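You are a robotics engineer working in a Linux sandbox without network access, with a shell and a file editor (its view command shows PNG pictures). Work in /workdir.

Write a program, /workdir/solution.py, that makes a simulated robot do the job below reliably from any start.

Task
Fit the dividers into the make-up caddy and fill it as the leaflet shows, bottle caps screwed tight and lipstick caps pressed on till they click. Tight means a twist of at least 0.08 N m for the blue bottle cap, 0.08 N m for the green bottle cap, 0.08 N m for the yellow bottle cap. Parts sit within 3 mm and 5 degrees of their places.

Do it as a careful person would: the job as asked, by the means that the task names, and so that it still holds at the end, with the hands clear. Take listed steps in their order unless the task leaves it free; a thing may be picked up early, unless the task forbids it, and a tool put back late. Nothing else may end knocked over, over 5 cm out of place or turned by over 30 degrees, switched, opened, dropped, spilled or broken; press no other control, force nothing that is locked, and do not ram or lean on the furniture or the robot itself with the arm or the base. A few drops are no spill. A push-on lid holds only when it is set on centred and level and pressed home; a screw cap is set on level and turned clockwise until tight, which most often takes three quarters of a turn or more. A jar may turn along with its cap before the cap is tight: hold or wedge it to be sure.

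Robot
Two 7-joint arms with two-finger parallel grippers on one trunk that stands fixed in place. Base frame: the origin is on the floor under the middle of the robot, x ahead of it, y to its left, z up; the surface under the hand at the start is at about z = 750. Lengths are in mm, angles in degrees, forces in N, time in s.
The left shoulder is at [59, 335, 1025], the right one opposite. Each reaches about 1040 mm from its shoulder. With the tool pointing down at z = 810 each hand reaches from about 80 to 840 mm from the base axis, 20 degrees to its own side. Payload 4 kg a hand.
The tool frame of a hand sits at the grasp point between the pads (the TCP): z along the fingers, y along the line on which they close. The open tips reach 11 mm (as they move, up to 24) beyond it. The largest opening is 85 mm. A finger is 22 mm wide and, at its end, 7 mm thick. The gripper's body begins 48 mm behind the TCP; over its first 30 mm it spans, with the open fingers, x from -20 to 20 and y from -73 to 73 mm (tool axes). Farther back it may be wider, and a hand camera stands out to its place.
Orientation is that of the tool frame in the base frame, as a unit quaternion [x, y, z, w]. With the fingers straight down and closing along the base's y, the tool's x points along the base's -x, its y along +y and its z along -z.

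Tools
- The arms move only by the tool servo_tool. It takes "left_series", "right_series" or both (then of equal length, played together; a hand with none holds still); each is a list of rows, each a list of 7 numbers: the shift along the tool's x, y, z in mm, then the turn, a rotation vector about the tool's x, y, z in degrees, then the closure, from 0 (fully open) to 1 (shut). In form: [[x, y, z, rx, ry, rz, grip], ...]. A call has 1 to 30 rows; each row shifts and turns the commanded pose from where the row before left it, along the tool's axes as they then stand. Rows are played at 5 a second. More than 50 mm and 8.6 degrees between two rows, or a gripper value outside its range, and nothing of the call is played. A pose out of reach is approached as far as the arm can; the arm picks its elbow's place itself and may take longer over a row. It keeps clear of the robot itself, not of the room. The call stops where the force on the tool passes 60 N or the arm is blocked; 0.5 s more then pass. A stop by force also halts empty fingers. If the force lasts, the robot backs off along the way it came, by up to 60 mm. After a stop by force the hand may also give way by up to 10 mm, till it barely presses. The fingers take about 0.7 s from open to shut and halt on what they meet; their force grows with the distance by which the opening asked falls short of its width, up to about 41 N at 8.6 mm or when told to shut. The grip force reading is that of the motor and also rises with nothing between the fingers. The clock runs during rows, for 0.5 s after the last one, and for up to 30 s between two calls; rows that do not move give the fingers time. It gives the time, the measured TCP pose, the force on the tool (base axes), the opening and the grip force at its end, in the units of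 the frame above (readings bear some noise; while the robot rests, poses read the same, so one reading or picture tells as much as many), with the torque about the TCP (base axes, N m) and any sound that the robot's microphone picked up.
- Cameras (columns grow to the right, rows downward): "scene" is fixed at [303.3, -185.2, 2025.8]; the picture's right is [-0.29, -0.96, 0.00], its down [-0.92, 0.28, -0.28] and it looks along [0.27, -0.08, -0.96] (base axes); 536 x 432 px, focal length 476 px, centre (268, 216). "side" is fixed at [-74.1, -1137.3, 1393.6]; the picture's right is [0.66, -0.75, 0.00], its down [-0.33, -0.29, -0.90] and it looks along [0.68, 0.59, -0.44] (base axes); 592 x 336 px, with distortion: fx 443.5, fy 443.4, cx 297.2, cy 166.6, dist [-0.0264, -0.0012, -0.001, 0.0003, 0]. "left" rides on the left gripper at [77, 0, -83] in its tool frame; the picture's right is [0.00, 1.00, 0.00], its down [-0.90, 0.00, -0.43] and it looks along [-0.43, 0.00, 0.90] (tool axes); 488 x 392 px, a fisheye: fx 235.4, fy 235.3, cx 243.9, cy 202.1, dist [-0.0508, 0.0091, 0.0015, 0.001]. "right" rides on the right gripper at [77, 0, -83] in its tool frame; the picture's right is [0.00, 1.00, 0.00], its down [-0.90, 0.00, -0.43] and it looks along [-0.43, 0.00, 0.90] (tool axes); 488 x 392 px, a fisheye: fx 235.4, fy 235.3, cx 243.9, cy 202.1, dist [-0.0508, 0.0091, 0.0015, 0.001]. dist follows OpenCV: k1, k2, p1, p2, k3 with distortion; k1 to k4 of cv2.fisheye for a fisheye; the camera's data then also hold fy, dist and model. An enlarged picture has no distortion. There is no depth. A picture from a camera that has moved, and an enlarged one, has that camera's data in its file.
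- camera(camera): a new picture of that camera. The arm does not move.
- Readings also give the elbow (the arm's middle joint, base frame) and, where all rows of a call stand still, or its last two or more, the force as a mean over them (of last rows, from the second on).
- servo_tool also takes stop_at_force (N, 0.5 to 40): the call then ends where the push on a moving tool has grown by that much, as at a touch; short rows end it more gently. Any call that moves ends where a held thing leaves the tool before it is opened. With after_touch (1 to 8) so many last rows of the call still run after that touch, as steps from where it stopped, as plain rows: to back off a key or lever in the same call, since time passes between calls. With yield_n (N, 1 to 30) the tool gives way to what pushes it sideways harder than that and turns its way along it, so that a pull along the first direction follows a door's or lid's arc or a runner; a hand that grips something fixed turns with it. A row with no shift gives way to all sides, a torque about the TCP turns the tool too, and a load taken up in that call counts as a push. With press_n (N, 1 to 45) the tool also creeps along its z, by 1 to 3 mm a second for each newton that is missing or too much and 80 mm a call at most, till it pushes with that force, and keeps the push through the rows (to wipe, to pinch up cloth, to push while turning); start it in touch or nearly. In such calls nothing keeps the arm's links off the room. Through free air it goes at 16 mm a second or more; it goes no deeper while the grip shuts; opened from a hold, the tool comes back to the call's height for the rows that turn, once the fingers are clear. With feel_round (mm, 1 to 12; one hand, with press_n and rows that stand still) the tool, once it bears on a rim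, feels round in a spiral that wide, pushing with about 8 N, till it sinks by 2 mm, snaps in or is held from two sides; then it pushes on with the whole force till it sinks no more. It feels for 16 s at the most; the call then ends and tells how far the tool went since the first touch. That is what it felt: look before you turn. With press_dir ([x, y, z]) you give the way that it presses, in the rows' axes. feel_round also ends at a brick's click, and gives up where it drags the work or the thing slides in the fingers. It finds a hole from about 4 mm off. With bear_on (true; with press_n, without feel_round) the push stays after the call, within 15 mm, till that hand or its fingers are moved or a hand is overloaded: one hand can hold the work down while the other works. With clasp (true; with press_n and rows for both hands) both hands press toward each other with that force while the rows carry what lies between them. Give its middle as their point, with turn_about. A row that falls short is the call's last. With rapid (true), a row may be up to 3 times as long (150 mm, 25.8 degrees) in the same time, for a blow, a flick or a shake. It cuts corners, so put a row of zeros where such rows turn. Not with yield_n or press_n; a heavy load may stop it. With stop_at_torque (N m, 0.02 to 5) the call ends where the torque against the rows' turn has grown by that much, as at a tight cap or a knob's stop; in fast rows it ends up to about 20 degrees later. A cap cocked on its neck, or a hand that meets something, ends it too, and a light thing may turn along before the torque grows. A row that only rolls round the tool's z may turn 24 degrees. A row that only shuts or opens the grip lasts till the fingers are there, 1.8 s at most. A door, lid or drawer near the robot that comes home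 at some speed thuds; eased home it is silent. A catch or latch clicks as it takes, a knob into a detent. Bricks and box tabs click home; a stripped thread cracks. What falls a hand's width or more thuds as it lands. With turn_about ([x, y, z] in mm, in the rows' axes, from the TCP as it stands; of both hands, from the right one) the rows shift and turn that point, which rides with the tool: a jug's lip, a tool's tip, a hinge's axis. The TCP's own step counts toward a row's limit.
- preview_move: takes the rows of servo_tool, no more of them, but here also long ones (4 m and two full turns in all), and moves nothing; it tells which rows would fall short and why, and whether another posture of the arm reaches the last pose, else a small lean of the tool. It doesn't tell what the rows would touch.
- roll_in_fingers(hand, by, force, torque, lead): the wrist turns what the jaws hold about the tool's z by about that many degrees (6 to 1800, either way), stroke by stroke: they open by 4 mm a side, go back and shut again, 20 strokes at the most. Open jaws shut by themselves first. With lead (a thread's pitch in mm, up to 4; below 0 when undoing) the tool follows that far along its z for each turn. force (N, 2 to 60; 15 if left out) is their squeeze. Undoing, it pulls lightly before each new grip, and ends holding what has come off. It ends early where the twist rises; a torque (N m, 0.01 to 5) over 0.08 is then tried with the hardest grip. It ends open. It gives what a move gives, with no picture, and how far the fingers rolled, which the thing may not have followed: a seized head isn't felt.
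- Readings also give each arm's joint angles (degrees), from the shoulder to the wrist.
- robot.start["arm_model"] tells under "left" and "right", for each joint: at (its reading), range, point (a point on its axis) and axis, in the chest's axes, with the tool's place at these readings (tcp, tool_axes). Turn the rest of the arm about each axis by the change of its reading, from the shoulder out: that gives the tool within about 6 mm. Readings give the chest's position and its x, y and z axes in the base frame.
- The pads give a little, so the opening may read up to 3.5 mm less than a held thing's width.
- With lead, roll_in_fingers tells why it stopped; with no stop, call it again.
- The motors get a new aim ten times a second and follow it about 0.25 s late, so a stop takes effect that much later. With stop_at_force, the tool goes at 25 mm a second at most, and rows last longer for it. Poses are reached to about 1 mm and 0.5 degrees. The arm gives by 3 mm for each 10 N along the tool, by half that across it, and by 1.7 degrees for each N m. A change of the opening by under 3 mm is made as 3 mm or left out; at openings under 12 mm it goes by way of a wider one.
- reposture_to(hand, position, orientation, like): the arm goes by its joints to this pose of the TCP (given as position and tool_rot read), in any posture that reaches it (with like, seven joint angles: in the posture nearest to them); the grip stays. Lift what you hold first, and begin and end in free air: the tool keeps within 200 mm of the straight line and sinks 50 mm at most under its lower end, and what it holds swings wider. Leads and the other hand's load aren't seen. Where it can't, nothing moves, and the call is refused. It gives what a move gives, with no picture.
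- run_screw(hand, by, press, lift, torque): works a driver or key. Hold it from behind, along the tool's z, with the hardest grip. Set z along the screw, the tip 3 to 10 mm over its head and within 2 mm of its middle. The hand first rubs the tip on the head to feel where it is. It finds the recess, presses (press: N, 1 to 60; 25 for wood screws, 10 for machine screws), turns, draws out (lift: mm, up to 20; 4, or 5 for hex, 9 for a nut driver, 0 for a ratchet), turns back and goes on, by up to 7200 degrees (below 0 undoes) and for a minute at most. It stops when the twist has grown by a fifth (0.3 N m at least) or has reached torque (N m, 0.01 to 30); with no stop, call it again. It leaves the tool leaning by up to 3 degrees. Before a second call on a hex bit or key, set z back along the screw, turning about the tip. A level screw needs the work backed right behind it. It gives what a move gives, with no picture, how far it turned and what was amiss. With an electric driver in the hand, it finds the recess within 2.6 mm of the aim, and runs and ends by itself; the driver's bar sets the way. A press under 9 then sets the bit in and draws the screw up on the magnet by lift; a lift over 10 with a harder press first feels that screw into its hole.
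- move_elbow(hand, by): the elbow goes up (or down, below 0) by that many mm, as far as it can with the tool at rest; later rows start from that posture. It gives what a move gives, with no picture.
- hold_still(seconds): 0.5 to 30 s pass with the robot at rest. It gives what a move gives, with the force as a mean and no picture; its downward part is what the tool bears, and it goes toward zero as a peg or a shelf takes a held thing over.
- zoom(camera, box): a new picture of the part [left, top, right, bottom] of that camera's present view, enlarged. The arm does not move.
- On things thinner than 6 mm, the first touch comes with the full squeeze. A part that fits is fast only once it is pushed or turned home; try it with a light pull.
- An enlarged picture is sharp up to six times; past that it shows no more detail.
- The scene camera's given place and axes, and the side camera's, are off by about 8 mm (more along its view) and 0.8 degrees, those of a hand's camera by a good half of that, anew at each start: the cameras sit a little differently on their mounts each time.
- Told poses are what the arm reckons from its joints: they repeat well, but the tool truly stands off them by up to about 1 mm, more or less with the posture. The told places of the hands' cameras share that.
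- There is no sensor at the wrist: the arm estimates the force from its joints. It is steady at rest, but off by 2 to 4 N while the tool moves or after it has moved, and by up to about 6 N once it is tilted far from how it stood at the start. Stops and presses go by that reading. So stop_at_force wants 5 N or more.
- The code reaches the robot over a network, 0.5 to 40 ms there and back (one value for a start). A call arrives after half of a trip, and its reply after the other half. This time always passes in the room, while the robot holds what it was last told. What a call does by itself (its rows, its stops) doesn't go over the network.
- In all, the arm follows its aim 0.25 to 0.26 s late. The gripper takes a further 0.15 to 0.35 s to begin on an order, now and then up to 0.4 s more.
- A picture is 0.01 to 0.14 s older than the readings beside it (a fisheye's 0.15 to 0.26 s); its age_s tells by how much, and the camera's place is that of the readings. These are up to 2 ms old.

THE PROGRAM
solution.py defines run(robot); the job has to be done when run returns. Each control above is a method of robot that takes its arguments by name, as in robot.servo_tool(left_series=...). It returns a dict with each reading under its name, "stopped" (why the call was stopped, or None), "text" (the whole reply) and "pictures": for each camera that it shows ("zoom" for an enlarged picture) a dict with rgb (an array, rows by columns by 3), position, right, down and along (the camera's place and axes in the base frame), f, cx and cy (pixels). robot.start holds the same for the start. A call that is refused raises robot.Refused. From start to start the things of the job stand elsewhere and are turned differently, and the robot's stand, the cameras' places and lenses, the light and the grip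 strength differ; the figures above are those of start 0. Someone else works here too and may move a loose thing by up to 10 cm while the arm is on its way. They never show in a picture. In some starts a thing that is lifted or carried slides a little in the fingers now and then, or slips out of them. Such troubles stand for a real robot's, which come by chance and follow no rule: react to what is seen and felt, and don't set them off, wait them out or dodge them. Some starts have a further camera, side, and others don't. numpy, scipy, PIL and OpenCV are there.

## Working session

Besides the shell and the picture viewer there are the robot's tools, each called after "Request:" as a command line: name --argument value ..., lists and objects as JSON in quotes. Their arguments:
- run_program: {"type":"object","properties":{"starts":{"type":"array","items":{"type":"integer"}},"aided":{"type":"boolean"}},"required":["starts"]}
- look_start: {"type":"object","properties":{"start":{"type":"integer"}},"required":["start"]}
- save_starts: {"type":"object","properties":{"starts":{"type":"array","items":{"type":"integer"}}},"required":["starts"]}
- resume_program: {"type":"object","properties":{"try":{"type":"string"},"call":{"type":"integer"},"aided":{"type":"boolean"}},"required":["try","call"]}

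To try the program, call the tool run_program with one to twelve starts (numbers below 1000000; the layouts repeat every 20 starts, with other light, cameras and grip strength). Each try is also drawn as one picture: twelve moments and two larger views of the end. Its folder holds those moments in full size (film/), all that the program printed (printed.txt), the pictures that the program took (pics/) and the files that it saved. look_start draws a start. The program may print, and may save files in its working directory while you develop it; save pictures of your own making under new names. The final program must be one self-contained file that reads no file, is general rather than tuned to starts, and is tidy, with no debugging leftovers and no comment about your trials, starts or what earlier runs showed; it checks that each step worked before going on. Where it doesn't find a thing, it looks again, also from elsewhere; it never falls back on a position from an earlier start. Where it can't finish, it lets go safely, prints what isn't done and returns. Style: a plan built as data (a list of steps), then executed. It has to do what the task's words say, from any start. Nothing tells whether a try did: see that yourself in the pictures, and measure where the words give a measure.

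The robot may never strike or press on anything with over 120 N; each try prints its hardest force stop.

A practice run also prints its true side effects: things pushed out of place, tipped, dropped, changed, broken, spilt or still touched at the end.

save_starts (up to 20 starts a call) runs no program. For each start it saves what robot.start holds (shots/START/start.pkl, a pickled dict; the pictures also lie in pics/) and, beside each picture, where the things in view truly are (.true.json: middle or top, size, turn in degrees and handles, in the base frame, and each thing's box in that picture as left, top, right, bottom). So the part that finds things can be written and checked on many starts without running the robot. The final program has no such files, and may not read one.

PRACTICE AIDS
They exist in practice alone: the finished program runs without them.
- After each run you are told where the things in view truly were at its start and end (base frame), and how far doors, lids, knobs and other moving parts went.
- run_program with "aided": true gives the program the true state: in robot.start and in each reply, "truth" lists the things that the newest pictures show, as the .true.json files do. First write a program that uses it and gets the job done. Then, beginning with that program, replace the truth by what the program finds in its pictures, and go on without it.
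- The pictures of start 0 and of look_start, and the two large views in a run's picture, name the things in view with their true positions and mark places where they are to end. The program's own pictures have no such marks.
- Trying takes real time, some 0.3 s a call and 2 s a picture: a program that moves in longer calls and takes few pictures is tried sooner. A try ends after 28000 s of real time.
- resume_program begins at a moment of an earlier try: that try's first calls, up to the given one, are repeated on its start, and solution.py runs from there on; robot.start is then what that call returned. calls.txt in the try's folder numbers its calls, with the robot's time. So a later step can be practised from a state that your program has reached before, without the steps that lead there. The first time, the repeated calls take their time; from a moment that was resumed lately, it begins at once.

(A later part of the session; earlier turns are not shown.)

```bash
cd /workdir; cat src/c_search.py src/d_arm.py
```

```text
# ------------------------------------------------------------------ searching the desk

class Mat:
    """The rectangle of the mat."""

    def __init__(self, corners):
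        (x, y), size, angle = cv2.minAreaRect(np.float32(corners))
        if abs(wrap(angle, 180)) > 45:
            size, angle = size[::-1], angle + 90
        self.pose, self.half = shift(x, y, MAT_Z) @ turn(z=wrap(angle, 180)), np.array(size) / 2

    def overhang(self, points):
        """How far points lie beyond the far or side edges, where the furnishings stand."""
        local = carry(inverse(self.pose), points)
        beyond = np.maximum(local[..., 0] - self.half[0], abs(local[..., 1]) - self.half[1])
        return np.minimum(beyond, local[..., 0] + self.half[0]).clip(0)

    def room(self, points):
        """How far points stay from the trolley on the left, the leaflet behind and the heap on the right."""
        x, y, z = carry(inverse(self.pose), points).T
        trolley = np.maximum(self.half[1] + 62 - y, -60 - x)
        leaflet = np.maximum(0.84 * (self.half[0] + 10 - x) + 0.54 * z, abs(y) - 240)
        return np.min([trolley, leaflet, 0.7 * (self.half[1] + 30 + y + z)], 0)

    def margin(self, point):
        """How far a point lies inside the edge, below zero off the mat."""
        return np.min(self.half - abs(carry(inverse(self.pose), point)[:2]))

    def support(self, point):
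        return MAT_Z if self.margin(point) > 0 else DESK_Z


class Survey:
    """Several wide views laid over each other in level slices above the desk."""

    CELL = 3.0
    GRID = np.stack(np.meshgrid(np.arange(240, 960, CELL), np.arange(-600, 552, CELL), indexing="ij"), -1)
    HEIGHTS = np.array([755.0, 765.0, 775.0, 785.0, 795.0, 808.0, 821.0])

    def __init__(self, views, mat=None):
        self.views, self.slices, self.votes = views, {}, {}
        self.mat = mat or self.find_mat()

    def overlay(self, images, z):
        """The mean of one image a view in the plane at z; near and steep views count most."""
        if z not in self.slices:
            points = np.dstack([self.GRID, np.full(self.GRID.shape[:2], z)])
            self.slices[z] = []
            for view in self.views:
                coarse = points[1::3, 1::3]
                away = np.linalg.norm(coarse - view.eye, axis=2)
                weight = view.shows(coarse.reshape(-1, 3)).reshape(away.shape) * (200 / away) ** 3
                at = (view.pixels(points) - 0.5).clip(-9, 9999).astype(np.float32)
                self.slices[z].append((at, cv2.resize(weight.astype(np.float32), points.shape[1::-1])))
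        total = sum(cv2.remap(image, at, None, cv2.INTER_LINEAR) * weight
                    for image, (at, weight) in zip(images, self.slices[z]))
        return total / (0.01 + sum(weight for _, weight in self.slices[z]))

    def vote(self, colour, z):
        if (colour, z) not in self.votes:
            self.votes[colour, z] = self.overlay([view.colour_map(colour) for view in self.views], z)
        return self.votes[colour, z]

    def find_mat(self):
        mask = cv2.morphologyEx(np.uint8(self.vote("mat", self.HEIGHTS[0]) > 0.45), cv2.MORPH_OPEN, np.ones((5, 5)))
        count, labels, stats, _ = cv2.connectedComponentsWithStats(mask)
        if count < 2 or stats[1:, 4].max() * self.CELL ** 2 < 50000:
            return None
        return Mat(self.GRID[labels == 1 + np.argmax(stats[1:, 4])])

    def windows(self, image, cells, thing, z):
        """For each cell the square of an image round it that can hold the thing, as a row;
        and the points of such a square at the origin."""
        count = int(np.linalg.norm(thing.size) / 2 / self.CELL) + 4
        x, y = np.mgrid[-count:count + 1, -count:count + 1] * self.CELL
        rows = sliding_window_view(np.pad(np.float32(image), count), x.shape)[cells].reshape(-1, x.size)
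        return rows, np.c_[x.ravel(), y.ravel(), np.full(x.size, z)]

    @staticmethod
    def peaks(scores, places, poses, count):
        """The best few distinct poses from a table of scores by place and by orientation."""
        least, found = max(0.05, 0.4 * scores.max(initial=0)), []
        while len(found) < count and scores.max(initial=0) > least:
            i, k = np.unravel_index(np.argmax(scores), scores.shape)
            found.append(shift(*places[i]) @ poses[k])
            alike = [np.linalg.norm(rotation_vector(inverse(poses[k]) @ pose)) < 50 for pose in poses]
            scores[np.ix_(np.linalg.norm(places - places[i], axis=1) < 30, alike)] = 0
        return found

    def blobs(self, thing, attitude, foot, yaws):
        """Likely poses of a thing in one attitude: its colour fills the inside, but not a shell."""
        poses = [thing.rested(turn(z=yaw) @ attitude, foot) for yaw in yaws]
        strongest = np.max([self.vote(thing.solids[-1].colour, z) for z in self.HEIGHTS], 0)
        cells = cv2.dilate(np.float32(strongest), np.ones((7, 7))) > 0.55
        cells &= self.mat.overhang(np.dstack([self.GRID, strongest])) < 130
        scores, volume = 0, 1e-6
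        for z in self.HEIGHTS:
            votes = sum(self.vote(colour, z) for colour in {solid.colour for solid in thing.solids})
            rows, points = self.windows(votes, cells, thing, z)
            local = np.vstack([carry(inverse(pose), points) for pose in poses])
            depth = thing.distance(local)
            inside = np.float32((depth < 0) & ~thing.labelled(local)).reshape(len(poses), -1)
            shell = np.float32((depth > 4) & (depth < 9) & (z > foot)).reshape(len(poses), -1)
            scores, volume = scores + rows @ inside.T - 0.8 * (rows * rows * rows) @ shell.T, volume + inside.sum(1)
        return self.peaks(scores / volume, self.GRID[cells], poses, 6)

    def rims(self, caddy):
        """Likely poses of the caddy: its rim is a rectangle of thin bright lines."""
        lights = [np.log(view.rgb.min(2) + 0.1) for view in self.views]
        ridges = [np.tanh(8 * (light - cv2.GaussianBlur(light, (0, 0), 3))) for light in lights]
        x, y = np.mgrid[-28:29, -28:29] * self.CELL
        points, found = np.c_[x.ravel(), y.ravel(), np.full(x.size, 30)], []
        for foot in (DESK_Z, MAT_Z):
            ridge, scores = self.overlay(ridges, foot + 36), []
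            poses = [shift(z=foot) @ turn(z=yaw) for yaw in range(0, 180, 4)]
            for pose in poses:
                walls = [np.float32(s.distance(points @ pose[:3, :3]) < 0).reshape(x.shape) for s in caddy.solids]
                sides = [cv2.filter2D(ridge, -1, wall / wall.sum()).ravel() for wall in walls]
                scores.append(np.mean(sides, 0) + np.min(sides, 0))
            found += self.peaks(np.transpose(scores), self.GRID.reshape(-1, 2), poses, 2)
        return found

    def candidates(self, thing, known, thorough):
        """Poses in which a thing may stand or lie; if thorough, also leaning and on top of others."""
        if thing.kind == "caddy":
            return self.rims(thing)
        if "rack" in thing.kind:
            return self.blobs(thing, np.eye(4), MAT_Z, range(0, 180, 6))
        if "divider" in thing.kind:
            poses = [shift(*rack.centre[:2], MAT_Z + 6) @ turn(z=heading(rack.pose[:, 0])) @ shift(x) @ turn(z=90)
                     for rack in known if rack.kind == "rack" for x in GROOVES]
            leaning = [turn(x=angle) for angle in (0, 20, 45, 70)] + [turn(y=a) @ turn(x=90) for a in (15, 35, 60, 90)]
        else:
            poses = self.blobs(thing, np.eye(4), MAT_Z - 2, range(0, 90, 15) if thing.kind.endswith("bottle") else [0])
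            leaning = [turn(x=25), turn(x=50), turn(x=70), turn(x=115)]
        lying = range(0, 180 if "cap" in thing.kind or "divider" in thing.kind else 360, 15)
        poses += self.blobs(thing, turn(x=90), DESK_Z + 3, lying)
        if thorough:
            poses += [pose for foot in (772, 793) for attitude in (np.eye(4), turn(x=90))
                      for pose in self.blobs(thing, attitude, foot, lying)]
            poses += [pose for lean in leaning for pose in self.blobs(thing, lean, MAT_Z, range(0, 360, 15))]
        return poses

    def match(self, thing, pose, known):
        """The fit from that pose. It counts for nothing inside another thing, and for less
        among the furnishings, where it is only seen aslant and where it has been refuted."""
        centre = carry(pose, thing.middle)
        views = sorted((v for v in self.views if v.shows(centre[None])[0]), key=lambda v: v.grain(centre))[:5]
        if len(views) < 2:
            return Match(pose, 0)
        near = [other for other in known if other.base is not thing and np.linalg.norm(other.centre - centre) < 120]
        contents = [other.body(pose @ other.place) for other in known if other.base is thing]
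        tilt = 0.01 if contents else 1 if thing.size[0] > 130 else 12
        pose, score = fit(resting(thing, pose, (8, 8, 4, tilt, tilt, 15)), views,
                          [other.body() for other in near] + contents, (8, 6, 4, 2))
        centre = carry(pose, thing.middle)
        inside = any(other.gap(centre) < thing.size.min() / 4 for other in near if other.colour == thing.colour)
        refuted = any(np.linalg.norm(carry(other, thing.middle) - centre) < 8
                      and abs(other[:3, 2] @ pose[:3, 2]) > 0.95 for other in thing.refuted)
        aslant = max(min(angle_between(view.eye - centre, UP) for view in views) - 42, 0)
        return Match(pose, 0 if inside else score - 0.15 * refuted - self.mat.overhang(centre) / 400 - aslant / 50)

    def find(self, thing, known, likely=(), thorough=False):
        """The best match for a thing among the known ones; a good one at a likely pose will do."""
        best = best_of(self.match(thing, pose, known) for pose in likely)
        if best.score > 0.75:
            return best
        return best_of([best] + [self.match(thing, pose, known) for pose in self.candidates(thing, known, thorough)])


# ------------------------------------------------------------------ the arms

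class Fault(Exception):
    """Something went wrong that another try may mend, if need be after looking for a thing."""

    def __init__(self, message, missing=None):
        super().__init__(message)
        self.missing = missing


DOWN = turn(y=180)  # fingers down, camera on the robot's side
CLEAR_Z = 850.0  # whatever stays above this height passes over all the things
SAG = 10.0  # a load is carried that much higher, in case it slides down in the fingers
PARKED = np.array([370.0, 340.0, 930.0])  # where the left hand waits; the right one opposite


def tool_pose(position, yaw, lean=0.0):
    """Fingers down and turned by yaw, then leant so that they point towards the camera's side."""
    return shift(*position) @ turn(z=yaw) @ DOWN @ turn(y=lean)


def yaw_and_lean(pose):
    """Split a tool's orientation into a turn about the vertical and a level rotation vector."""
    lean = swing_between(-UP, pose[:3, 2])
    return heading(-(turn(*-lean) @ pose)[:3, 0]), lean


class Arm:
    """One arm with its gripper and camera."""

    UPPER, FORE, WRIST = 420.8, 314.4, 309.0
    SPAN = 85.2
    BERTH = 12.0  # to be given to the furnishings
    EXTREMES = [(107, y, z) for y in (-23, 23) for z in (-75, -190)] + [(0, -73, -60), (0, 73, -60)]

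    def __init__(self, robot, name):
        self.robot, self.name = robot, name
        self.side = 1 if name == "left" else -1
        start = robot.start
        chest = pose_of(np.transpose(start["chest axes"]), start["chest position"])
        self.shoulder = carry(chest, start["arm_model"][name]["point"][1])
        self.lens = start["pictures"][name]
        self.mount, self.white = CAMERA_MOUNT, (1, 1, 1)
        self.closure, self.clicked = 0.0, False
        self.held, self.hold = None, None  # the load and its pose in the tool frame
        self.width, self.loose = 0, 0  # the load's width, and the opening that frees it
        self.aim = None  # the load's goal in the frame of its base
        self.mat, self.missed = None, []  # missed: poses at which the arm did not arrive
        self.note(start)

    def note(self, reply):
        """Take over the readings of a reply."""
        self.reply, self.settled = reply, False
        rotation = Rotation.from_quat(reply[self.name + "_tool_rot"]).as_matrix()
        self.pose = pose_of(rotation, reply[self.name + "_position"])
        self.opening = max(reply[self.name + "_grip_width"], 0)
        self.force, self.torque = np.linalg.norm(reply[self.name + "_ft_force"]), reply[self.name + "_moment"][2]
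        self.clicked |= bool(re.search(r"heard:.*(snap|click)", reply.get("text", "")))
        if self.held:
            self.held.pose = self.pose @ self.hold

    def wait(self):
        self.note(self.robot.hold_still(seconds=0.5))

    def keep_hold(self):
        """Make sure that the load is still between the fingers."""
        if self.held and self.opening < self.width - 3:
            thing, self.held = self.held, None
            raise Fault(f"the {thing} has slipped from the fingers", thing)

    # what the arm can reach

    def twist(self, pose):
        """Roughly the last joint's angle: zero with the camera facing away from the shoulder."""
        return wrap(yaw_and_lean(pose)[0] - heading(pose[:3, 3] - self.shoulder) - 180)

    def posture(self, pose):
        """Where the wrist is in that pose, and the elbow if it is held high."""
        wrist = pose[:3, 3] - self.WRIST * pose[:3, 2]
        span, along = np.linalg.norm(wrist - self.shoulder), unit(wrist - self.shoulder)
        slope = np.arccos(np.clip((span ** 2 + self.FORE ** 2 - self.UPPER ** 2) / (2 * span * self.FORE), -1, 1))
        return wrist, wrist - self.FORE * (along * np.cos(slope) - unit(UP - along * along[2]) * np.sin(slope))

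    def room(self, pose):
        """How far the hand and the forearm stay from the furnishings, even with the elbow swung out."""
        if self.mat is None:
            return np.inf
        wrist, elbow = self.posture(pose)
        links = np.vstack([np.linspace(wrist, elbow + (0, 60 * self.side, 0), 6), carry(pose, (0, 0, -80))])
        return min(self.mat.room(links).min() - 50, self.mat.room(carry(pose, self.EXTREMES)).min())

    def strain(self, pose):
        """How awkward a pose is for this arm; infinite out of reach."""
        wrist, elbow = self.posture(pose)
        span, twist = np.linalg.norm(wrist - self.shoulder), abs(self.twist(pose))
        bend = angle_between(wrist - elbow, pose[:3, 2])
        apart = np.linalg.norm(wrist[:2] - PARKED[:2] * (1, -self.side))
        if not 310 < span < 722 or wrist[0] < 200 or bend > 104 or twist > 162 or apart < 250:
            return np.inf
        missed = any(np.linalg.norm(pose[:2, 3] - other[:2, 3]) < 60 and np.sum(pose[:3, :3] * other[:3, :3]) > 2.9
                     for other in self.missed)
        return (max(span - 690, 0) / 30 + max(twist - 110, 0) / 50 + max(20 - bend, 0) / 10
                + (max(self.BERTH - self.room(pose), 0) / 2.5) ** 2 + 20 * missed)

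    def swerved(self, pose, room):
        """That pose, drawn towards the middle of the desk till it has that much room."""
        for _ in range(30):
            if self.room(pose) >= room:
                break
            pose = shift(*5 * unit((450, 0, 950) - pose[:3, 3])) @ pose
        return pose

    def raised(self, pose, opening, load=None):
        """That pose, lifted till the hand and its load (a thing and its hold) clear everything."""
        lowest = min(carry(pose, solid.points)[:, 2].min() for solid in hand_solids(round(opening)))
        if load:
            lowest = min(lowest, load[0].lowest(pose @ load[1]) - SAG)
        return shift(z=max(CLEAR_Z - lowest, 0)) @ pose

    # moving

    def play(self, poses, **options):
        """Pass through these poses, one a row. Returns why the robot stopped early, or None."""
        return self.steps([inverse(a) @ b for a, b in zip([self.pose] + poses, poses)], **options)

    def steps(self, steps, **options):
        """Make these steps in the tool's own frame."""
        rows = [[*step[:3, 3].tolist(), *rotation_vector(step).tolist(), self.closure] for step in steps]
        for k in range(0, len(rows), 30):
            self.note(self.robot.servo_tool(**{self.name + "_series": rows[k:k + 30]}, **options))
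            self.keep_hold()
            if self.reply["stopped"]:
                return self.reply["stopped"]
        return None

    def way(self, start, goal, pace):
        """Poses along a straight way, with the yaw changing the way round that the wrist allows."""
        (yaw, lean), (goal_yaw, goal_lean) = yaw_and_lean(start), yaw_and_lean(goal)
        twist = self.twist(start)
        if abs(twist) > 150:
            twist += 360 * round((-self.side * self.reply[self.name + "_joint angles"][6] - twist) / 360)
        swing = wrap(goal_yaw - yaw)
        if abs(swing) > 15:
            sweep = heading(goal[:3, 3] - self.shoulder) - heading(start[:3, 3] - self.shoulder)
            swing = self.twist(goal) - twist + sweep
        step = goal[:3, 3] - start[:3, 3]
        count = max(np.linalg.norm(step) / pace, (abs(swing) + np.linalg.norm(goal_lean - lean)) / 8.2, 1)
        return [shift(*start[:3, 3] + share * step) @ turn(*lean + share * (goal_lean - lean))
                @ turn(z=yaw + share * swing) @ DOWN for share in np.linspace(0, 1, int(np.ceil(count)) + 1)[1:]]

    def follow(self, poses, within=2.5):
        """Move through free air and make sure of arriving."""
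        goal = poses[-1]
        for _ in range(3):
            stopped = self.play(poses + [goal])
            error = inverse(goal) @ self.pose
            off = max(np.linalg.norm(error[:3, 3]), 2 * np.linalg.norm(rotation_vector(error)))
            stopped = stopped or (off > within and self.force > 15 and "it has met something")
            if stopped or off < within or off > 25:
                break
            poses = self.way(self.pose, goal, 10)
        if stopped or off > 6:
            self.missed.append(goal)
            raise Fault(f"the {self.name} arm did not arrive ({stopped or 'out of reach'})")

    def move(self, goal, pace=25, within=2.5):
        self.follow(self.way(self.pose, goal, pace), within)

    def rise(self):
        """Go straight up till the hand and its load clear everything."""
        self.move(self.raised(self.pose, self.opening, self.held and (self.held, self.hold)), 12)

    def travel(self, goal):
        """Go up, across above all things, and down to the goal."""
        load = self.held and (self.held, self.hold)
        pace = 30 if load else 40
        start, end = (self.raised(pose, self.opening, load) for pose in (self.pose, goal))
        room = min(self.room(start), self.room(end), self.BERTH) - 3
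        across = [self.raised(self.swerved(pose, room), self.opening, load) for pose in self.way(start, end, pace)]
        poses = [pose for a, b in zip([start] + across, across) for pose in self.way(a, b, 48)]
        if start[2, 3] > self.pose[2, 3] + 1:
            poses = self.way(self.pose, start, 20) + [start] + poses
        if end[2, 3] > goal[2, 3] + 1:
            poses += [end] + self.way(end, goal, 20)
        self.follow(poses)

    def feel(self, goal, pace, force):
        """Move straight towards the goal till something pushes back. Returns whether it did."""
        return bool(self.play(self.way(self.pose, goal, pace), stop_at_force=force))

    def press(self, force, **options):
        self.steps([np.eye(4)] * 5, press_n=force, **options)

    def roll(self, angle, pace, **options):
        """Turn about the tool's z, clockwise for a hand that points down."""
        count = max(int(np.ceil(abs(angle) / pace)), 1)
        return self.steps([turn(z=angle / count)] * count, **options)

    def grip(self, opening):
        closure = float(np.clip(1 - opening / self.SPAN, 0, 1))
        if closure != self.closure:
            self.closure = closure
            self.play([self.pose])

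    def let_go(self):
        self.held = None
        self.grip(self.loose)

    # looking

    def picture(self, box=None):
        if not self.settled:
            self.wait()
        self.settled = True
        if box is None:
            picture = self.robot.camera(camera=self.name)["pictures"][self.name]
        else:
            picture = self.robot.zoom(camera=self.name, box=[int(edge) for edge in box])["pictures"]["zoom"]
        self.pose[:3, :3] = (camera_pose(picture) @ inverse(CAMERA_MOUNT))[:3, :3]
        return picture

    def look(self, points=None, at_load=False):
        """A wide view, or a close-up that holds these points."""
        box = None
        if points is not None:
            at = pixels_of(self.lens, carry(inverse(self.pose @ self.mount), points))
            half = np.clip(np.ptp(at, axis=0).max() / 2 + 14, 42, 190)
            middle = np.clip((at.min(0) + at.max(0)) / 2, half, np.array(self.lens["rgb"].shape[1::-1]) - half)
            box = np.r_[middle - half, middle + half]
        picture = self.picture(box)
        hands = [(hand_solids(round(self.opening))[:-1], self.pose.copy())]
        if self.held and not at_load:
            hands.append(self.held.body(self.pose @ self.hold))
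        return View(picture, self.pose @ self.mount, self.white, hands)
```

```bash
cd /workdir; cat src/e_grasp.py; sed -n 1,330p src/f_job.py
```

```text
# ------------------------------------------------------------------ choosing how to take and put

PAD_INSET = 8.0  # from the fingertips back to the gripped spot
PALM = -45.0  # no part of the load may lie farther back in the hand

# A spot of the thing that comes between the pads, its width there, the ways the pads may face, how far
# the hand is swung from above round the thing's x axis, how far off the pads' middle the spot is, and
# the gap between each pad and the thing on the way in and out.
Grip = namedtuple("Grip", "spot width yaws swing aside gap", defaults=[0, 0, 6])
ANY_WAY, SQUARE_ON = range(0, 360, 15), range(0, 360, 90)
WORKING_GRIPS = {
    "caddy": [Grip((0, y, 24), 5, (0, 180)) for y in (-39.5, 39.5)]
    + [Grip((x, 14, 24), 5, (90, 270)) for x in (-66.5, 66.5)],
    "long divider": [Grip((0, 0, 27), 4, (0, 180))],
    "short divider": [Grip((13, 0, 27), 4, (0, 180))],
    "bottle": [Grip((0, 0, 50), 33, SQUARE_ON)],
    "bottle cap": [Grip((0, 0, 15), 26, ANY_WAY, gap=4)],
    "closed bottle": [Grip((0, 0, 77), 26, ANY_WAY)],
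    "lipstick": [Grip((0, 0, 53), 17, ANY_WAY)],
    "lipstick cap": [Grip((0, 0, z), 23, ANY_WAY, gap=4) for z in (25, 29)],
    "closed lipstick": [Grip((0, 0, z), 23, ANY_WAY, gap=4) for z in (67, 72)]}
PASSING_GRIPS = {  # edge to edge at one end, which leaves room for the other hand
    kind: [Grip((x, 6 * side, 18), 36, (0, 180), -90 * side) for x in ends for side in (1, -1)]
    for kind, ends in (("long divider", (-48, 48)), ("short divider", (-25,)))}
MOVING_GRIPS = {
    **{kind: [Grip((x, 6 * side, 18), 36, (0, 180), -90 * side) for x in spots for side in (1, -1)]
       + [Grip((x, 0, z), 4, (0, 180), swing) for x in spots for z, swing in ((27, 0), (9, 180))]
       for kind, spots in (("long divider", (-52, -36, 0, 36, 52)), ("short divider", (-25, 10, 25)))},
    **dict.fromkeys(("bottle", "closed bottle"), [Grip((0, 0, z), 33, SQUARE_ON) for z in (42, 25)]),
    **dict.fromkeys(("lipstick", "closed lipstick"), [Grip((0, 0, 29), 23, ANY_WAY)]),
    "bottle cap": [Grip((0, 0, z), 26, ANY_WAY) for z in (12, 16)],
    "lipstick cap": [Grip((0, 0, z), 23, ANY_WAY) for z in (20, 25)]}
CRAMPED_GRIPS = {  # for a thing that lies against another: near either end, or end to end
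    **MOVING_GRIPS,
    **{kind: [Grip((0, 0, z), width, WORKING_GRIPS[kind][0].yaws, 0, x, 3) for z, width in spots for x in (-5, 5)]
       + [Grip((0, 0, length / 2), length, (0, 180), swing, x, 3) for swing in (90, -90) for x in (-5, 5)]
       for kind, length, spots in (("bottle", 73, ((12, 33), (50, 33))), ("lipstick", 71, ((10, 23), (51, 17))),
                                   ("bottle cap", 20, ((7, 26), (13, 26))), ("lipstick cap", 35, ((9, 23), (26, 23))))}}

# The arm, the tool's pose in the thing's frame, the pads' distance when shut and when open, the thing's new pose.
Transfer = namedtuple("Transfer", "arm grasp width opening goal")


def clearance(tool, opening, obstacles, mat):
    """The least distance of the hand in that pose from the desk and from the obstacles' points."""
    solids = hand_solids(round(opening))
    near = carry(inverse(tool), obstacles)
    near = near[(near[:, 2] < 32) & (abs(near[:, 1]) < 85) & (abs(near[:, 0] - 25) < 90)]
    corners = carry(tool, np.vstack([solid.points for solid in solids]))
    lowest = corners[np.argmin(corners[:, 2])]
    floor = lowest[2] - (MAT_Z if mat.margin(lowest) > -15 else DESK_Z)
    return min([floor + 2] + [solid.distance(near[abs(near[:, 2] - solid.middle[2]) < solid.half[2] + 10])
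                              .min(initial=99) for solid in solids])


def slant(tools):
    """The cost of not pointing straight down, and of pads that are not level with each other."""
    angle = np.degrees(np.arccos(np.clip(-tools[..., 2, 2], -1, 1)))
    return np.where(angle < 72, angle / 10 + (angle / 35) ** 2 + 10 * abs(tools[..., 2, 1]), np.inf)


def choose_transfer(arms, thing, grips, leans, goals, obstacles, mat, liking, limit):
    """The easiest way to take a thing and to put it at one of the goals; None if all cost over the limit.

    Leans are turns of the hand about its closing line, away from straight along the thing."""
    options = []
    for arm, grip, lean in itertools.product(arms, grips, leans):
        for yaw in grip.yaws:
            grasp = shift(*grip.spot) @ turn(x=grip.swing) @ tool_pose((0, 0, 0), yaw, lean)
            grasp = grasp @ shift(grip.aside, 0, PAD_INSET - fingertip(grip.width))
            take = thing.pose @ grasp
            if slant(take) < np.inf and carry(inverse(grasp), thing.corners)[:, 2].min() > PALM:
                cost = arm.strain(take) + slant(take) + np.linalg.norm(thing.centre - arm.shoulder) / 100
                options.append((cost, Transfer(arm, grasp, grip.width, grip.width + 2 * grip.gap, None)))

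    def trouble(arm, tool, grasp, opening):
        """How hard it is to get the open hand to this pose, and the load away from it."""
        strain = arm.strain(arm.raised(tool, opening, (thing, inverse(grasp))))
        gap = clearance(tool, opening, obstacles, mat) if strain < np.inf else 0
        return np.inf if gap < 0.5 else strain + max(7 - gap, 0)

    best, known = (limit, None), {}
    for cost, option in sorted(options, key=lambda option: option[0]):
        if cost >= best[0]:
            break
        arm, grasp, _, opening, _ = option
        cost += trouble(arm, thing.pose @ grasp, grasp, opening)
        puts = np.array(goals) @ grasp
        costs = cost + slant(puts) / 2
        for k in np.argsort(costs):
            if costs[k] >= best[0]:
                break
            key = arm.name, (puts[k].round(1) + 0.0).tobytes()
            if key not in known:
                known[key] = arm.strain(puts[k]) + liking(arm, puts[k])
                if known[key] < np.inf:
                    known[key] += trouble(arm, puts[k], grasp, opening)
            if costs[k] + known[key] < best[0]:
                best = costs[k] + known[key], option._replace(goal=goals[k])
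    return best[1]


# ------------------------------------------------------------------ the plan

FLOOR = 8.0  # the caddy's floor above its foot
BOTTLES = {"blue": -44, "green": 0, "yellow": 44}  # places along the caddy
LIPSTICKS = {"red": -44, "orange": 0, "purple": 44}
THINGS = {"caddy": ("caddy", "cream"), "rack": ("rack", "wood"), "long divider": ("long divider", "pink"),
          "first short divider": ("short divider", "pink"), "second short divider": ("short divider", "pink"),
          **{f"{c} {kind}": (kind, c) for c in BOTTLES for kind in ("bottle", "bottle cap")},
          **{f"{c} {kind}": (kind, c) for c in LIPSTICKS for kind in ("lipstick", "lipstick cap")}}

# What is done, with which part, to which other thing, and the part's place in that thing's frame.
Step = namedtuple("Step", "action part base place")
PLAN = [
    Step("calibrate_cameras", "the cameras", None, None),
    Step("take_stock", "the desk", None, None),
    Step("set_out", "caddy", None, None),
    Step("slot_in", "long divider", "caddy", shift(0, -5, FLOOR)),
    Step("slot_in", "first short divider", "caddy", shift(-22, 0, FLOOR) @ turn(z=90)),
    Step("slot_in", "second short divider", "caddy", shift(22, 0, FLOOR) @ turn(z=90)),
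    *[Step("stand_in", f"{c} bottle", "caddy", shift(x, 17, FLOOR)) for c, x in BOTTLES.items()],
    *[Step("screw_on", f"{c} bottle cap", f"{c} bottle", shift(z=66)) for c in BOTTLES],
    *[Step("stand_in", f"{c} lipstick", "caddy", shift(x, -22, FLOOR)) for c, x in LIPSTICKS.items()],
    *[Step("press_on", f"{c} lipstick cap", f"{c} lipstick", shift(z=42)) for c in LIPSTICKS],
    Step("look_over", "all parts", "caddy", None)]
TRIES = 10  # for each step

WORK_X = 365.0  # the free strip of desk in front of the mat, where both arms reach straight down
LEANS = (0, 8, -8, 16, -16)
TIGHT = 0.08  # the twist that a bottle cap has to bear
SURPLUS = 0.4  # how much more than that it has to bear in sum over its last strokes, for the reading is noisy


def alike(thing, pose):
    """The poses in which a thing is as good as in this one."""
    turns = {"caddy": (0, 180), "long divider": (0, 180), "short divider": (0,),
             "bottle": SQUARE_ON, "closed bottle": SQUARE_ON}.get(thing.kind, ANY_WAY)
    return [pose @ turn(z=yaw) for yaw in turns]


def nearest_alike(thing, pose):
    """Of those poses, the one that is nearest to how the thing stands."""
    if "lipstick" in thing.kind:
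        return pose @ turn(z=heading((inverse(pose) @ thing.pose)[:, 0]))
    return min(alike(thing, pose), key=lambda other: np.linalg.norm(rotation_vector(inverse(other) @ thing.pose)))


def upright(thing, height):
    return shift(*thing.centre[:2], height) @ turn(z=heading(thing.pose[:, 0]))


def misfit(thing, pose):
    """How far a thing is from a pose, as a share of the 3 mm and 5 degrees that are allowed."""
    pose = nearest_alike(thing, pose)
    return max(np.linalg.norm(carry(pose, thing.middle) - thing.centre) / 3,
               np.linalg.norm(rotation_vector(inverse(pose) @ thing.pose)) / 5)


# ------------------------------------------------------------------ knowing where things are

class Lookout:
    """What is known of the things on the desk, and the ways of finding out."""

    def __init__(self, robot):
        self.arms = [Arm(robot, "left"), Arm(robot, "right")]
        self.things = {name: Thing(*what) for name, what in THINGS.items()}
        self.caddy = self.things["caddy"]
        self.mat, self.out, self.searches = None, set(self.arms), 0

    def use(self, arm):
        """Make room for this arm by parking the other."""
        for other in self.out - {arm}:
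            other.travel(tool_pose(PARKED * (1, other.side, 1), 130 * other.side))
        self.out = {arm} - {None}
        return arm

    def park(self):
        self.use(None)

    def holder(self, thing):
        return next((arm for arm in self.arms if arm.held is thing), None)

    def others(self, thing=None):
        return [t for t in self.things.values() if t.pose is not None and t is not thing and not self.holder(t)]

    def bodies_near(self, thing):
        return [t.body() for t in self.others(thing) if np.linalg.norm(t.centre - thing.centre) < 130]

    def set_pose(self, thing, pose):
        """Record a thing's pose; what stands in or on it goes along."""
        thing.pose = pose
        if thing.base:
            thing.place = inverse(thing.base.pose) @ pose
        for other in self.things.values():
            if other.base is thing:
                self.set_pose(other, pose @ other.place)

    def calibrate_cameras(self, *_):
        for arm in self.arms:
            self.use(arm).grip(Arm.SPAN)
            for x, y in ((350, 100), (330, 160), (370, 60)):
                arm.travel(tool_pose((x, y * arm.side, 830), 90 * arm.side, 33))
                match, arm.white = calibrate(arm.picture((124, 192, 364, 382)))
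                arm.mount = match.pose
                if match.score > 0.8:
                    break
            else:
                raise Fault(f"the {arm.name} camera cannot be calibrated")

    def wide_view(self, arm, tool):
        self.use(arm).travel(tool)
        if not arm.held:
            arm.grip(Arm.SPAN)
        return arm.look()

    def survey(self, views):
        """Wide views of the whole mat, from in front and from above, and later on of the free desk;
        from elsewhere each time."""
        aside = 40 * np.sin(2 * self.searches)
        self.searches += 1
        views = views + [self.wide_view(arm, tool_pose((480, y * arm.side - 20 + aside, 960), 30 * arm.side, -20))
                         for arm in self.arms[::-1] for y in (230, 60)]
        mat = self.mat or Survey(views).mat
        if mat is None:
            raise Fault("the mat is not to be seen")
        views += [self.wide_view(arm, tool_pose((*carry(mat.pose, (-30, y * arm.side + aside, 0))[:2], 960), 180, 15))
                  for arm in self.arms for y in (80, 260)]
        if self.mat:
            views += [self.wide_view(arm, tool_pose((WORK_X + aside, y * arm.side, 940), 90 * arm.side, 10))
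                      for arm in self.arms[::-1] for y in (260, 90)]
        return Survey(views, self.mat)

    def find(self, thing, survey, least, thorough):
        """Look for a thing in a survey; one that is not seen there keeps its pose."""
        shapes = [thing] + [Thing("full rack", "wood")] * (thing.kind == "rack")
        likely = [] if thing.pose is None else [shift(z=min(MAT_Z + 2 - thing.lowest(thing.pose), 0)) @ thing.pose]
        match = best_of(survey.find(shape, self.others(thing), likely, thorough) for shape in shapes)
        if match.score < (0.6 if thing is self.caddy and likely else least):
            return False
        earlier, thing.pose, thing.checked = thing.pose, match.pose, False
        if thing is self.caddy and earlier is not None and earlier[:3, 0] @ thing.pose[:3, 0] < 0:
            thing.pose = thing.pose @ turn(z=180)
        self.settle(thing)
        thing.steady &= thing is self.caddy or not thorough
        return True

    def find_all(self, views=(), wanted=None):
        survey = self.survey(list(views))
        self.mat = self.arms[0].mat = self.arms[1].mat = survey.mat
        for thing in self.things.values():
            if not (thing.base or self.holder(thing) or self.find(thing, survey, 0.25, thing is wanted)):
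                thing.pose = thing.pose if thing is self.caddy else None

    def look_round(self, thing, least):
        """Look for a thing and its neighbours round where it is thought to be. Returns the views and the outcome."""
        spot = np.r_[thing.centre[:2], MAT_Z]
        self.searches += 1
        views = [self.wide_view(*self.vantage(spot, spot + 70 * level(angle) + 200 * UP))
                 for angle in 50 * self.searches + np.array([0, 120, 240])]
        survey = Survey(views, self.mat)
        for other in self.others(thing):
            if not other.base and other.size[0] < 130 and np.linalg.norm(other.centre - spot) < 120:
                self.find(other, survey, 0.6, False)
        return views, self.find(thing, survey, least, True)

    def find_again(self, thing, everywhere):
        """Look for a thing round where it was last, and then, if need be, everywhere."""
        views, found = ([], False) if thing.pose is None else self.look_round(thing, 0.7)
        if everywhere or not found:
            self.find_all(views, thing)
            if thing.pose is not None:
                self.look_round(thing, 0.6)

    def settle(self, thing):
        """Take a thing that stands in the rack, well on the mat or well off it to be exactly upright."""
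        foot, rack = thing.pose[:3, 3], self.things["rack"]
        in_rack = "divider" in thing.kind and rack.pose is not None and rack.gap(foot) < 0
        height = MAT_Z + 6 if in_rack else self.mat.support(foot)
        level_ground = thing.size[0] > 50 or abs(self.mat.margin(foot)) > 0.7 * thing.size[0]
        thing.steady = thing.tilt < 13 and level_ground and abs(foot[2] - height) < 5
        self.set_pose(thing, upright(thing, height) if thing.steady else thing.pose)

    def measure(self, thing, views, spread=SLIDING, reaches=(6, 3, 1.5, 1)):
        """Fit a resting thing afresh, unless others hide it; less of it has to show in the caddy."""
        others, points = self.bodies_near(thing), carry(thing.pose, thing.skin[::10])
        if all(view.shows(points, others).mean() < 0.25 for view in views):
            return 0
        match = fit(resting(thing, spread=spread), views, others, reaches)
        if match.score < (0.35 if thing.base else 0.5):
            thing.refuted.append(thing.pose)
            raise Fault(f"the {thing} is not where it was", thing)
        self.set_pose(thing, match.pose)
        return match.score

    def vantage(self, point, eye):
        """The arm and pose that best bring a camera to eye, looking at the point."""
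        options = []
        for arm, yaw, lean in itertools.product(self.arms, range(0, 360, 20), range(-15, 50, 15)):
            tool = tool_pose((0, 0, 0), yaw, lean)
            tool = shift(*eye - carry(tool, CAMERA_MOUNT[:3, 3])) @ tool
            tool = arm.raised(tool, arm.opening, arm.held and (arm.held, arm.hold))
            for back in (0, 80, 160):
                nearer = shift(*back * unit((arm.shoulder - eye) * (1, 1, 0))) @ tool
                aside = angle_between(carry(inverse(nearer @ CAMERA_MOUNT), point), np.array([0, -0.25, 1]))
                change = np.linalg.norm(rotation_vector(inverse(arm.pose) @ tool))
                cost = arm.strain(nearer) + (aside / 18) ** 2 + change / 60 + 2 * (arm not in self.out) + back / 10
                options.append((cost, arm, nearer))
        cost, arm, tool = min(options, key=lambda option: option[0])
        if cost == np.inf:
            raise Fault("no camera can be brought there")
        return arm, tool

    def close_up(self, thing, offset, *also):
        """A close-up of a thing, and maybe of others with it, from that offset."""
        arm, tool = self.vantage(thing.centre, thing.centre + offset)
        self.use(arm).travel(tool)
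        return arm.look(np.vstack([carry(t.pose, t.corners) for t in (thing, *also)]))

    def examine(self, thing):
        """Measure a thing that may lie or lean from three sides, and see which way round it is.
        If it looks just the same resting level on the mat or the desk, that is how it rests."""
        if not thing.steady:
            ahead = heading(thing.centre) + 25 * np.sin(self.searches)
            views = [self.close_up(thing, 70 * level(ahead + angle) + 160 * UP) for angle in (70, 180, 290)]
            top = np.array([0, 0, thing.size[2]])
            plumb = shift(*carry(thing.pose, top)) @ thing.levelled() @ shift(*-top)
            matches = [above_desk(thing, fit(resting(thing, pose, LOOSE), views, self.bodies_near(thing)))
                       for pose in (thing.pose, plumb, thing.pose @ thing.flipped())]
            thing.pose = max(matches, key=lambda match: match.score - 0.08 * (match is matches[-1])).pose
            score = self.measure(thing, views, LOOSE)
            flat = shift(*thing.centre[:2]) @ thing.rested(thing.levelled(), self.mat.support(thing.centre))
            match = fit(resting(thing, flat), views, self.bodies_near(thing))
            ground = min(self.mat.support(corner) for corner in carry(thing.pose, thing.corners))
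            lifted = shift(z=max(ground - thing.lowest(thing.pose), 0)) @ thing.pose
            thing.pose = match.pose if match.score > score - 0.08 else lifted
        thing.checked = self.orient(thing) if "cap" in thing.kind or "divider" in thing.kind else True

    def orient(self, thing):
        """Find out which way round a caddy, a divider or a cap is, by facing its marks. Returns whether they show."""
        facing = thing.pose[:3, 1 if "divider" in thing.kind else 2]
        facing = facing * (1, 1, 0) * np.sign(facing @ ((WORK_X, 0, 2000) - thing.centre))
        views = []
        for ahead, aside in ((140, 15), (120, -45), (-140, 45)):
            views.append(self.close_up(thing, ahead * facing + aside * thing.pose[:3, 0] + 165 * UP))
            self.measure(thing, views[::-1])
            pose = right_way_round(thing, views, self.bodies_near(thing))
            if pose is not None:
                self.set_pose(thing, pose)
                return True
        return False

    def inspect(self, *parts):
        """Measure the caddy and a part or a row of parts in it, from above on two sides."""
        middle = (np.mean([part.centre for part in parts], 0) - self.caddy.centre) * (1, 1, 0)
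        side = self.caddy.pose[:3, 1 if parts[0].kind == "long divider" else 0]
        views = [self.close_up(self.caddy, middle + aside * side + 185 * UP, *parts) for aside in (-45, 45)]
        self.measure_caddy(views)
        for part in parts:
            self.measure_part(part, views)

    def measure_caddy(self, views):
        """The caddy may have been pushed round by the work."""
        last = self.caddy.pose
        starts = [last] + [shift(*part.centre) @ turn(z=angle) @ shift(*-part.centre) @ last
                           for part in self.others() if part.kind == "closed bottle" for angle in (-8, -16, -24)]
        best = Match(last, 0)
        for start in starts:
            if best.score < 0.75:
                self.set_pose(self.caddy, start)
                best = best_of([best, fit(resting(self.caddy), views, self.bodies_near(self.caddy))])
        self.set_pose(self.caddy, best.pose if best.score > 0.55 else last)
        if best.score <= 0.55:
            raise Fault("the caddy is not where it was", self.caddy)

    def measure_part(self, part, views):
        """Of a divider only the top edge stands out in the caddy. Other parts may lean in their cells,
        and a bottle may have turned with its cap."""
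        self.set_pose(part, upright(part, self.caddy.pose[2, 3] + FLOOR))
        others = self.bodies_near(part)
        if "divider" in part.kind:
            top = Thing(part.kind, part.colour)
            top.solids[0].clear_above = 30
            match = fit(Guess(top, part.pose, part.pose @ shift(z=36), (1, 2, 3, 0.01, 1.5, 3)), views, others)
        else:
            match = fit_glossy(resting(part), views, others)
        if match.score < 0.8 and part.kind == "closed bottle":
            match = best_of([match, fit_glossy(resting(part, part.pose @ turn(z=-20)), views, others)])
        if match.score < 0.55 and "divider" not in part.kind:
            leaning = best_of(fit(resting(part, part.pose @ shift(z=30) @ turn(*12 * level(angle)) @ shift(z=-28),
                                          (5, 5, 1, 8, 8, 8)), views, others) for angle in SQUARE_ON)
            match = leaning if leaning.score > match.score + 0.15 else match
        if match.score < 0.45:
            part.base = None
            raise Fault(f"the {part} is not in its place", part)
        self.set_pose(part, match.pose)


# ------------------------------------------------------------------ taking and putting

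class Handler(Lookout):
    """The ways of moving things."""

    def plan(self, thing, grips, leans, goals, liking=lambda arm, tool: 0, arms=None, limit=45):
        obstacles = np.vstack([carry(other.pose, other.skin) for other in self.others(thing)])
        return choose_transfer(arms or self.arms, thing, grips.get(thing.kind, []), leans, goals, obstacles, self.mat,
                               lambda arm, tool: liking(arm, tool) + 0.7 * (arm not in self.out), limit)

    def take(self, thing, transfer, lift=25):
        if transfer is None:
            raise Fault(f"there is no way to take the {thing}", thing)
        self.lay_aside()
        arm, opening = self.use(transfer.arm), transfer.opening
        arm.grip(opening)
        tool = thing.pose @ transfer.grasp
        tips = carry(tool, [(x, y, fingertip(opening)) for x in (-11, 11) for y in (-opening / 2, opening / 2)])
        between_pads = UP - tool[:3, 1] * tool[2, 1]
        height = carry(thing.pose, thing.skin)[:, 2].max() + 10 - tips[:, 2].min()
        back = shift(*between_pads / between_pads[2] * np.clip(height, 25, 90))
        arm.travel(back @ tool)
        self.measure(thing, [arm.look(carry(thing.pose, thing.corners))], SEATED if thing.base else SLIDING)
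        arm.move(back @ thing.pose @ transfer.grasp)
        self.pinch(thing, transfer)
        arm.move(shift(z=lift) @ arm.pose, 8)
        return arm

    @staticmethod
    def pinch(thing, transfer):
        """Bring the open fingers round a thing and shut them on it; back out if it is not there."""
        arm, start, tool = transfer.arm, transfer.arm.pose, thing.pose @ transfer.grasp
```

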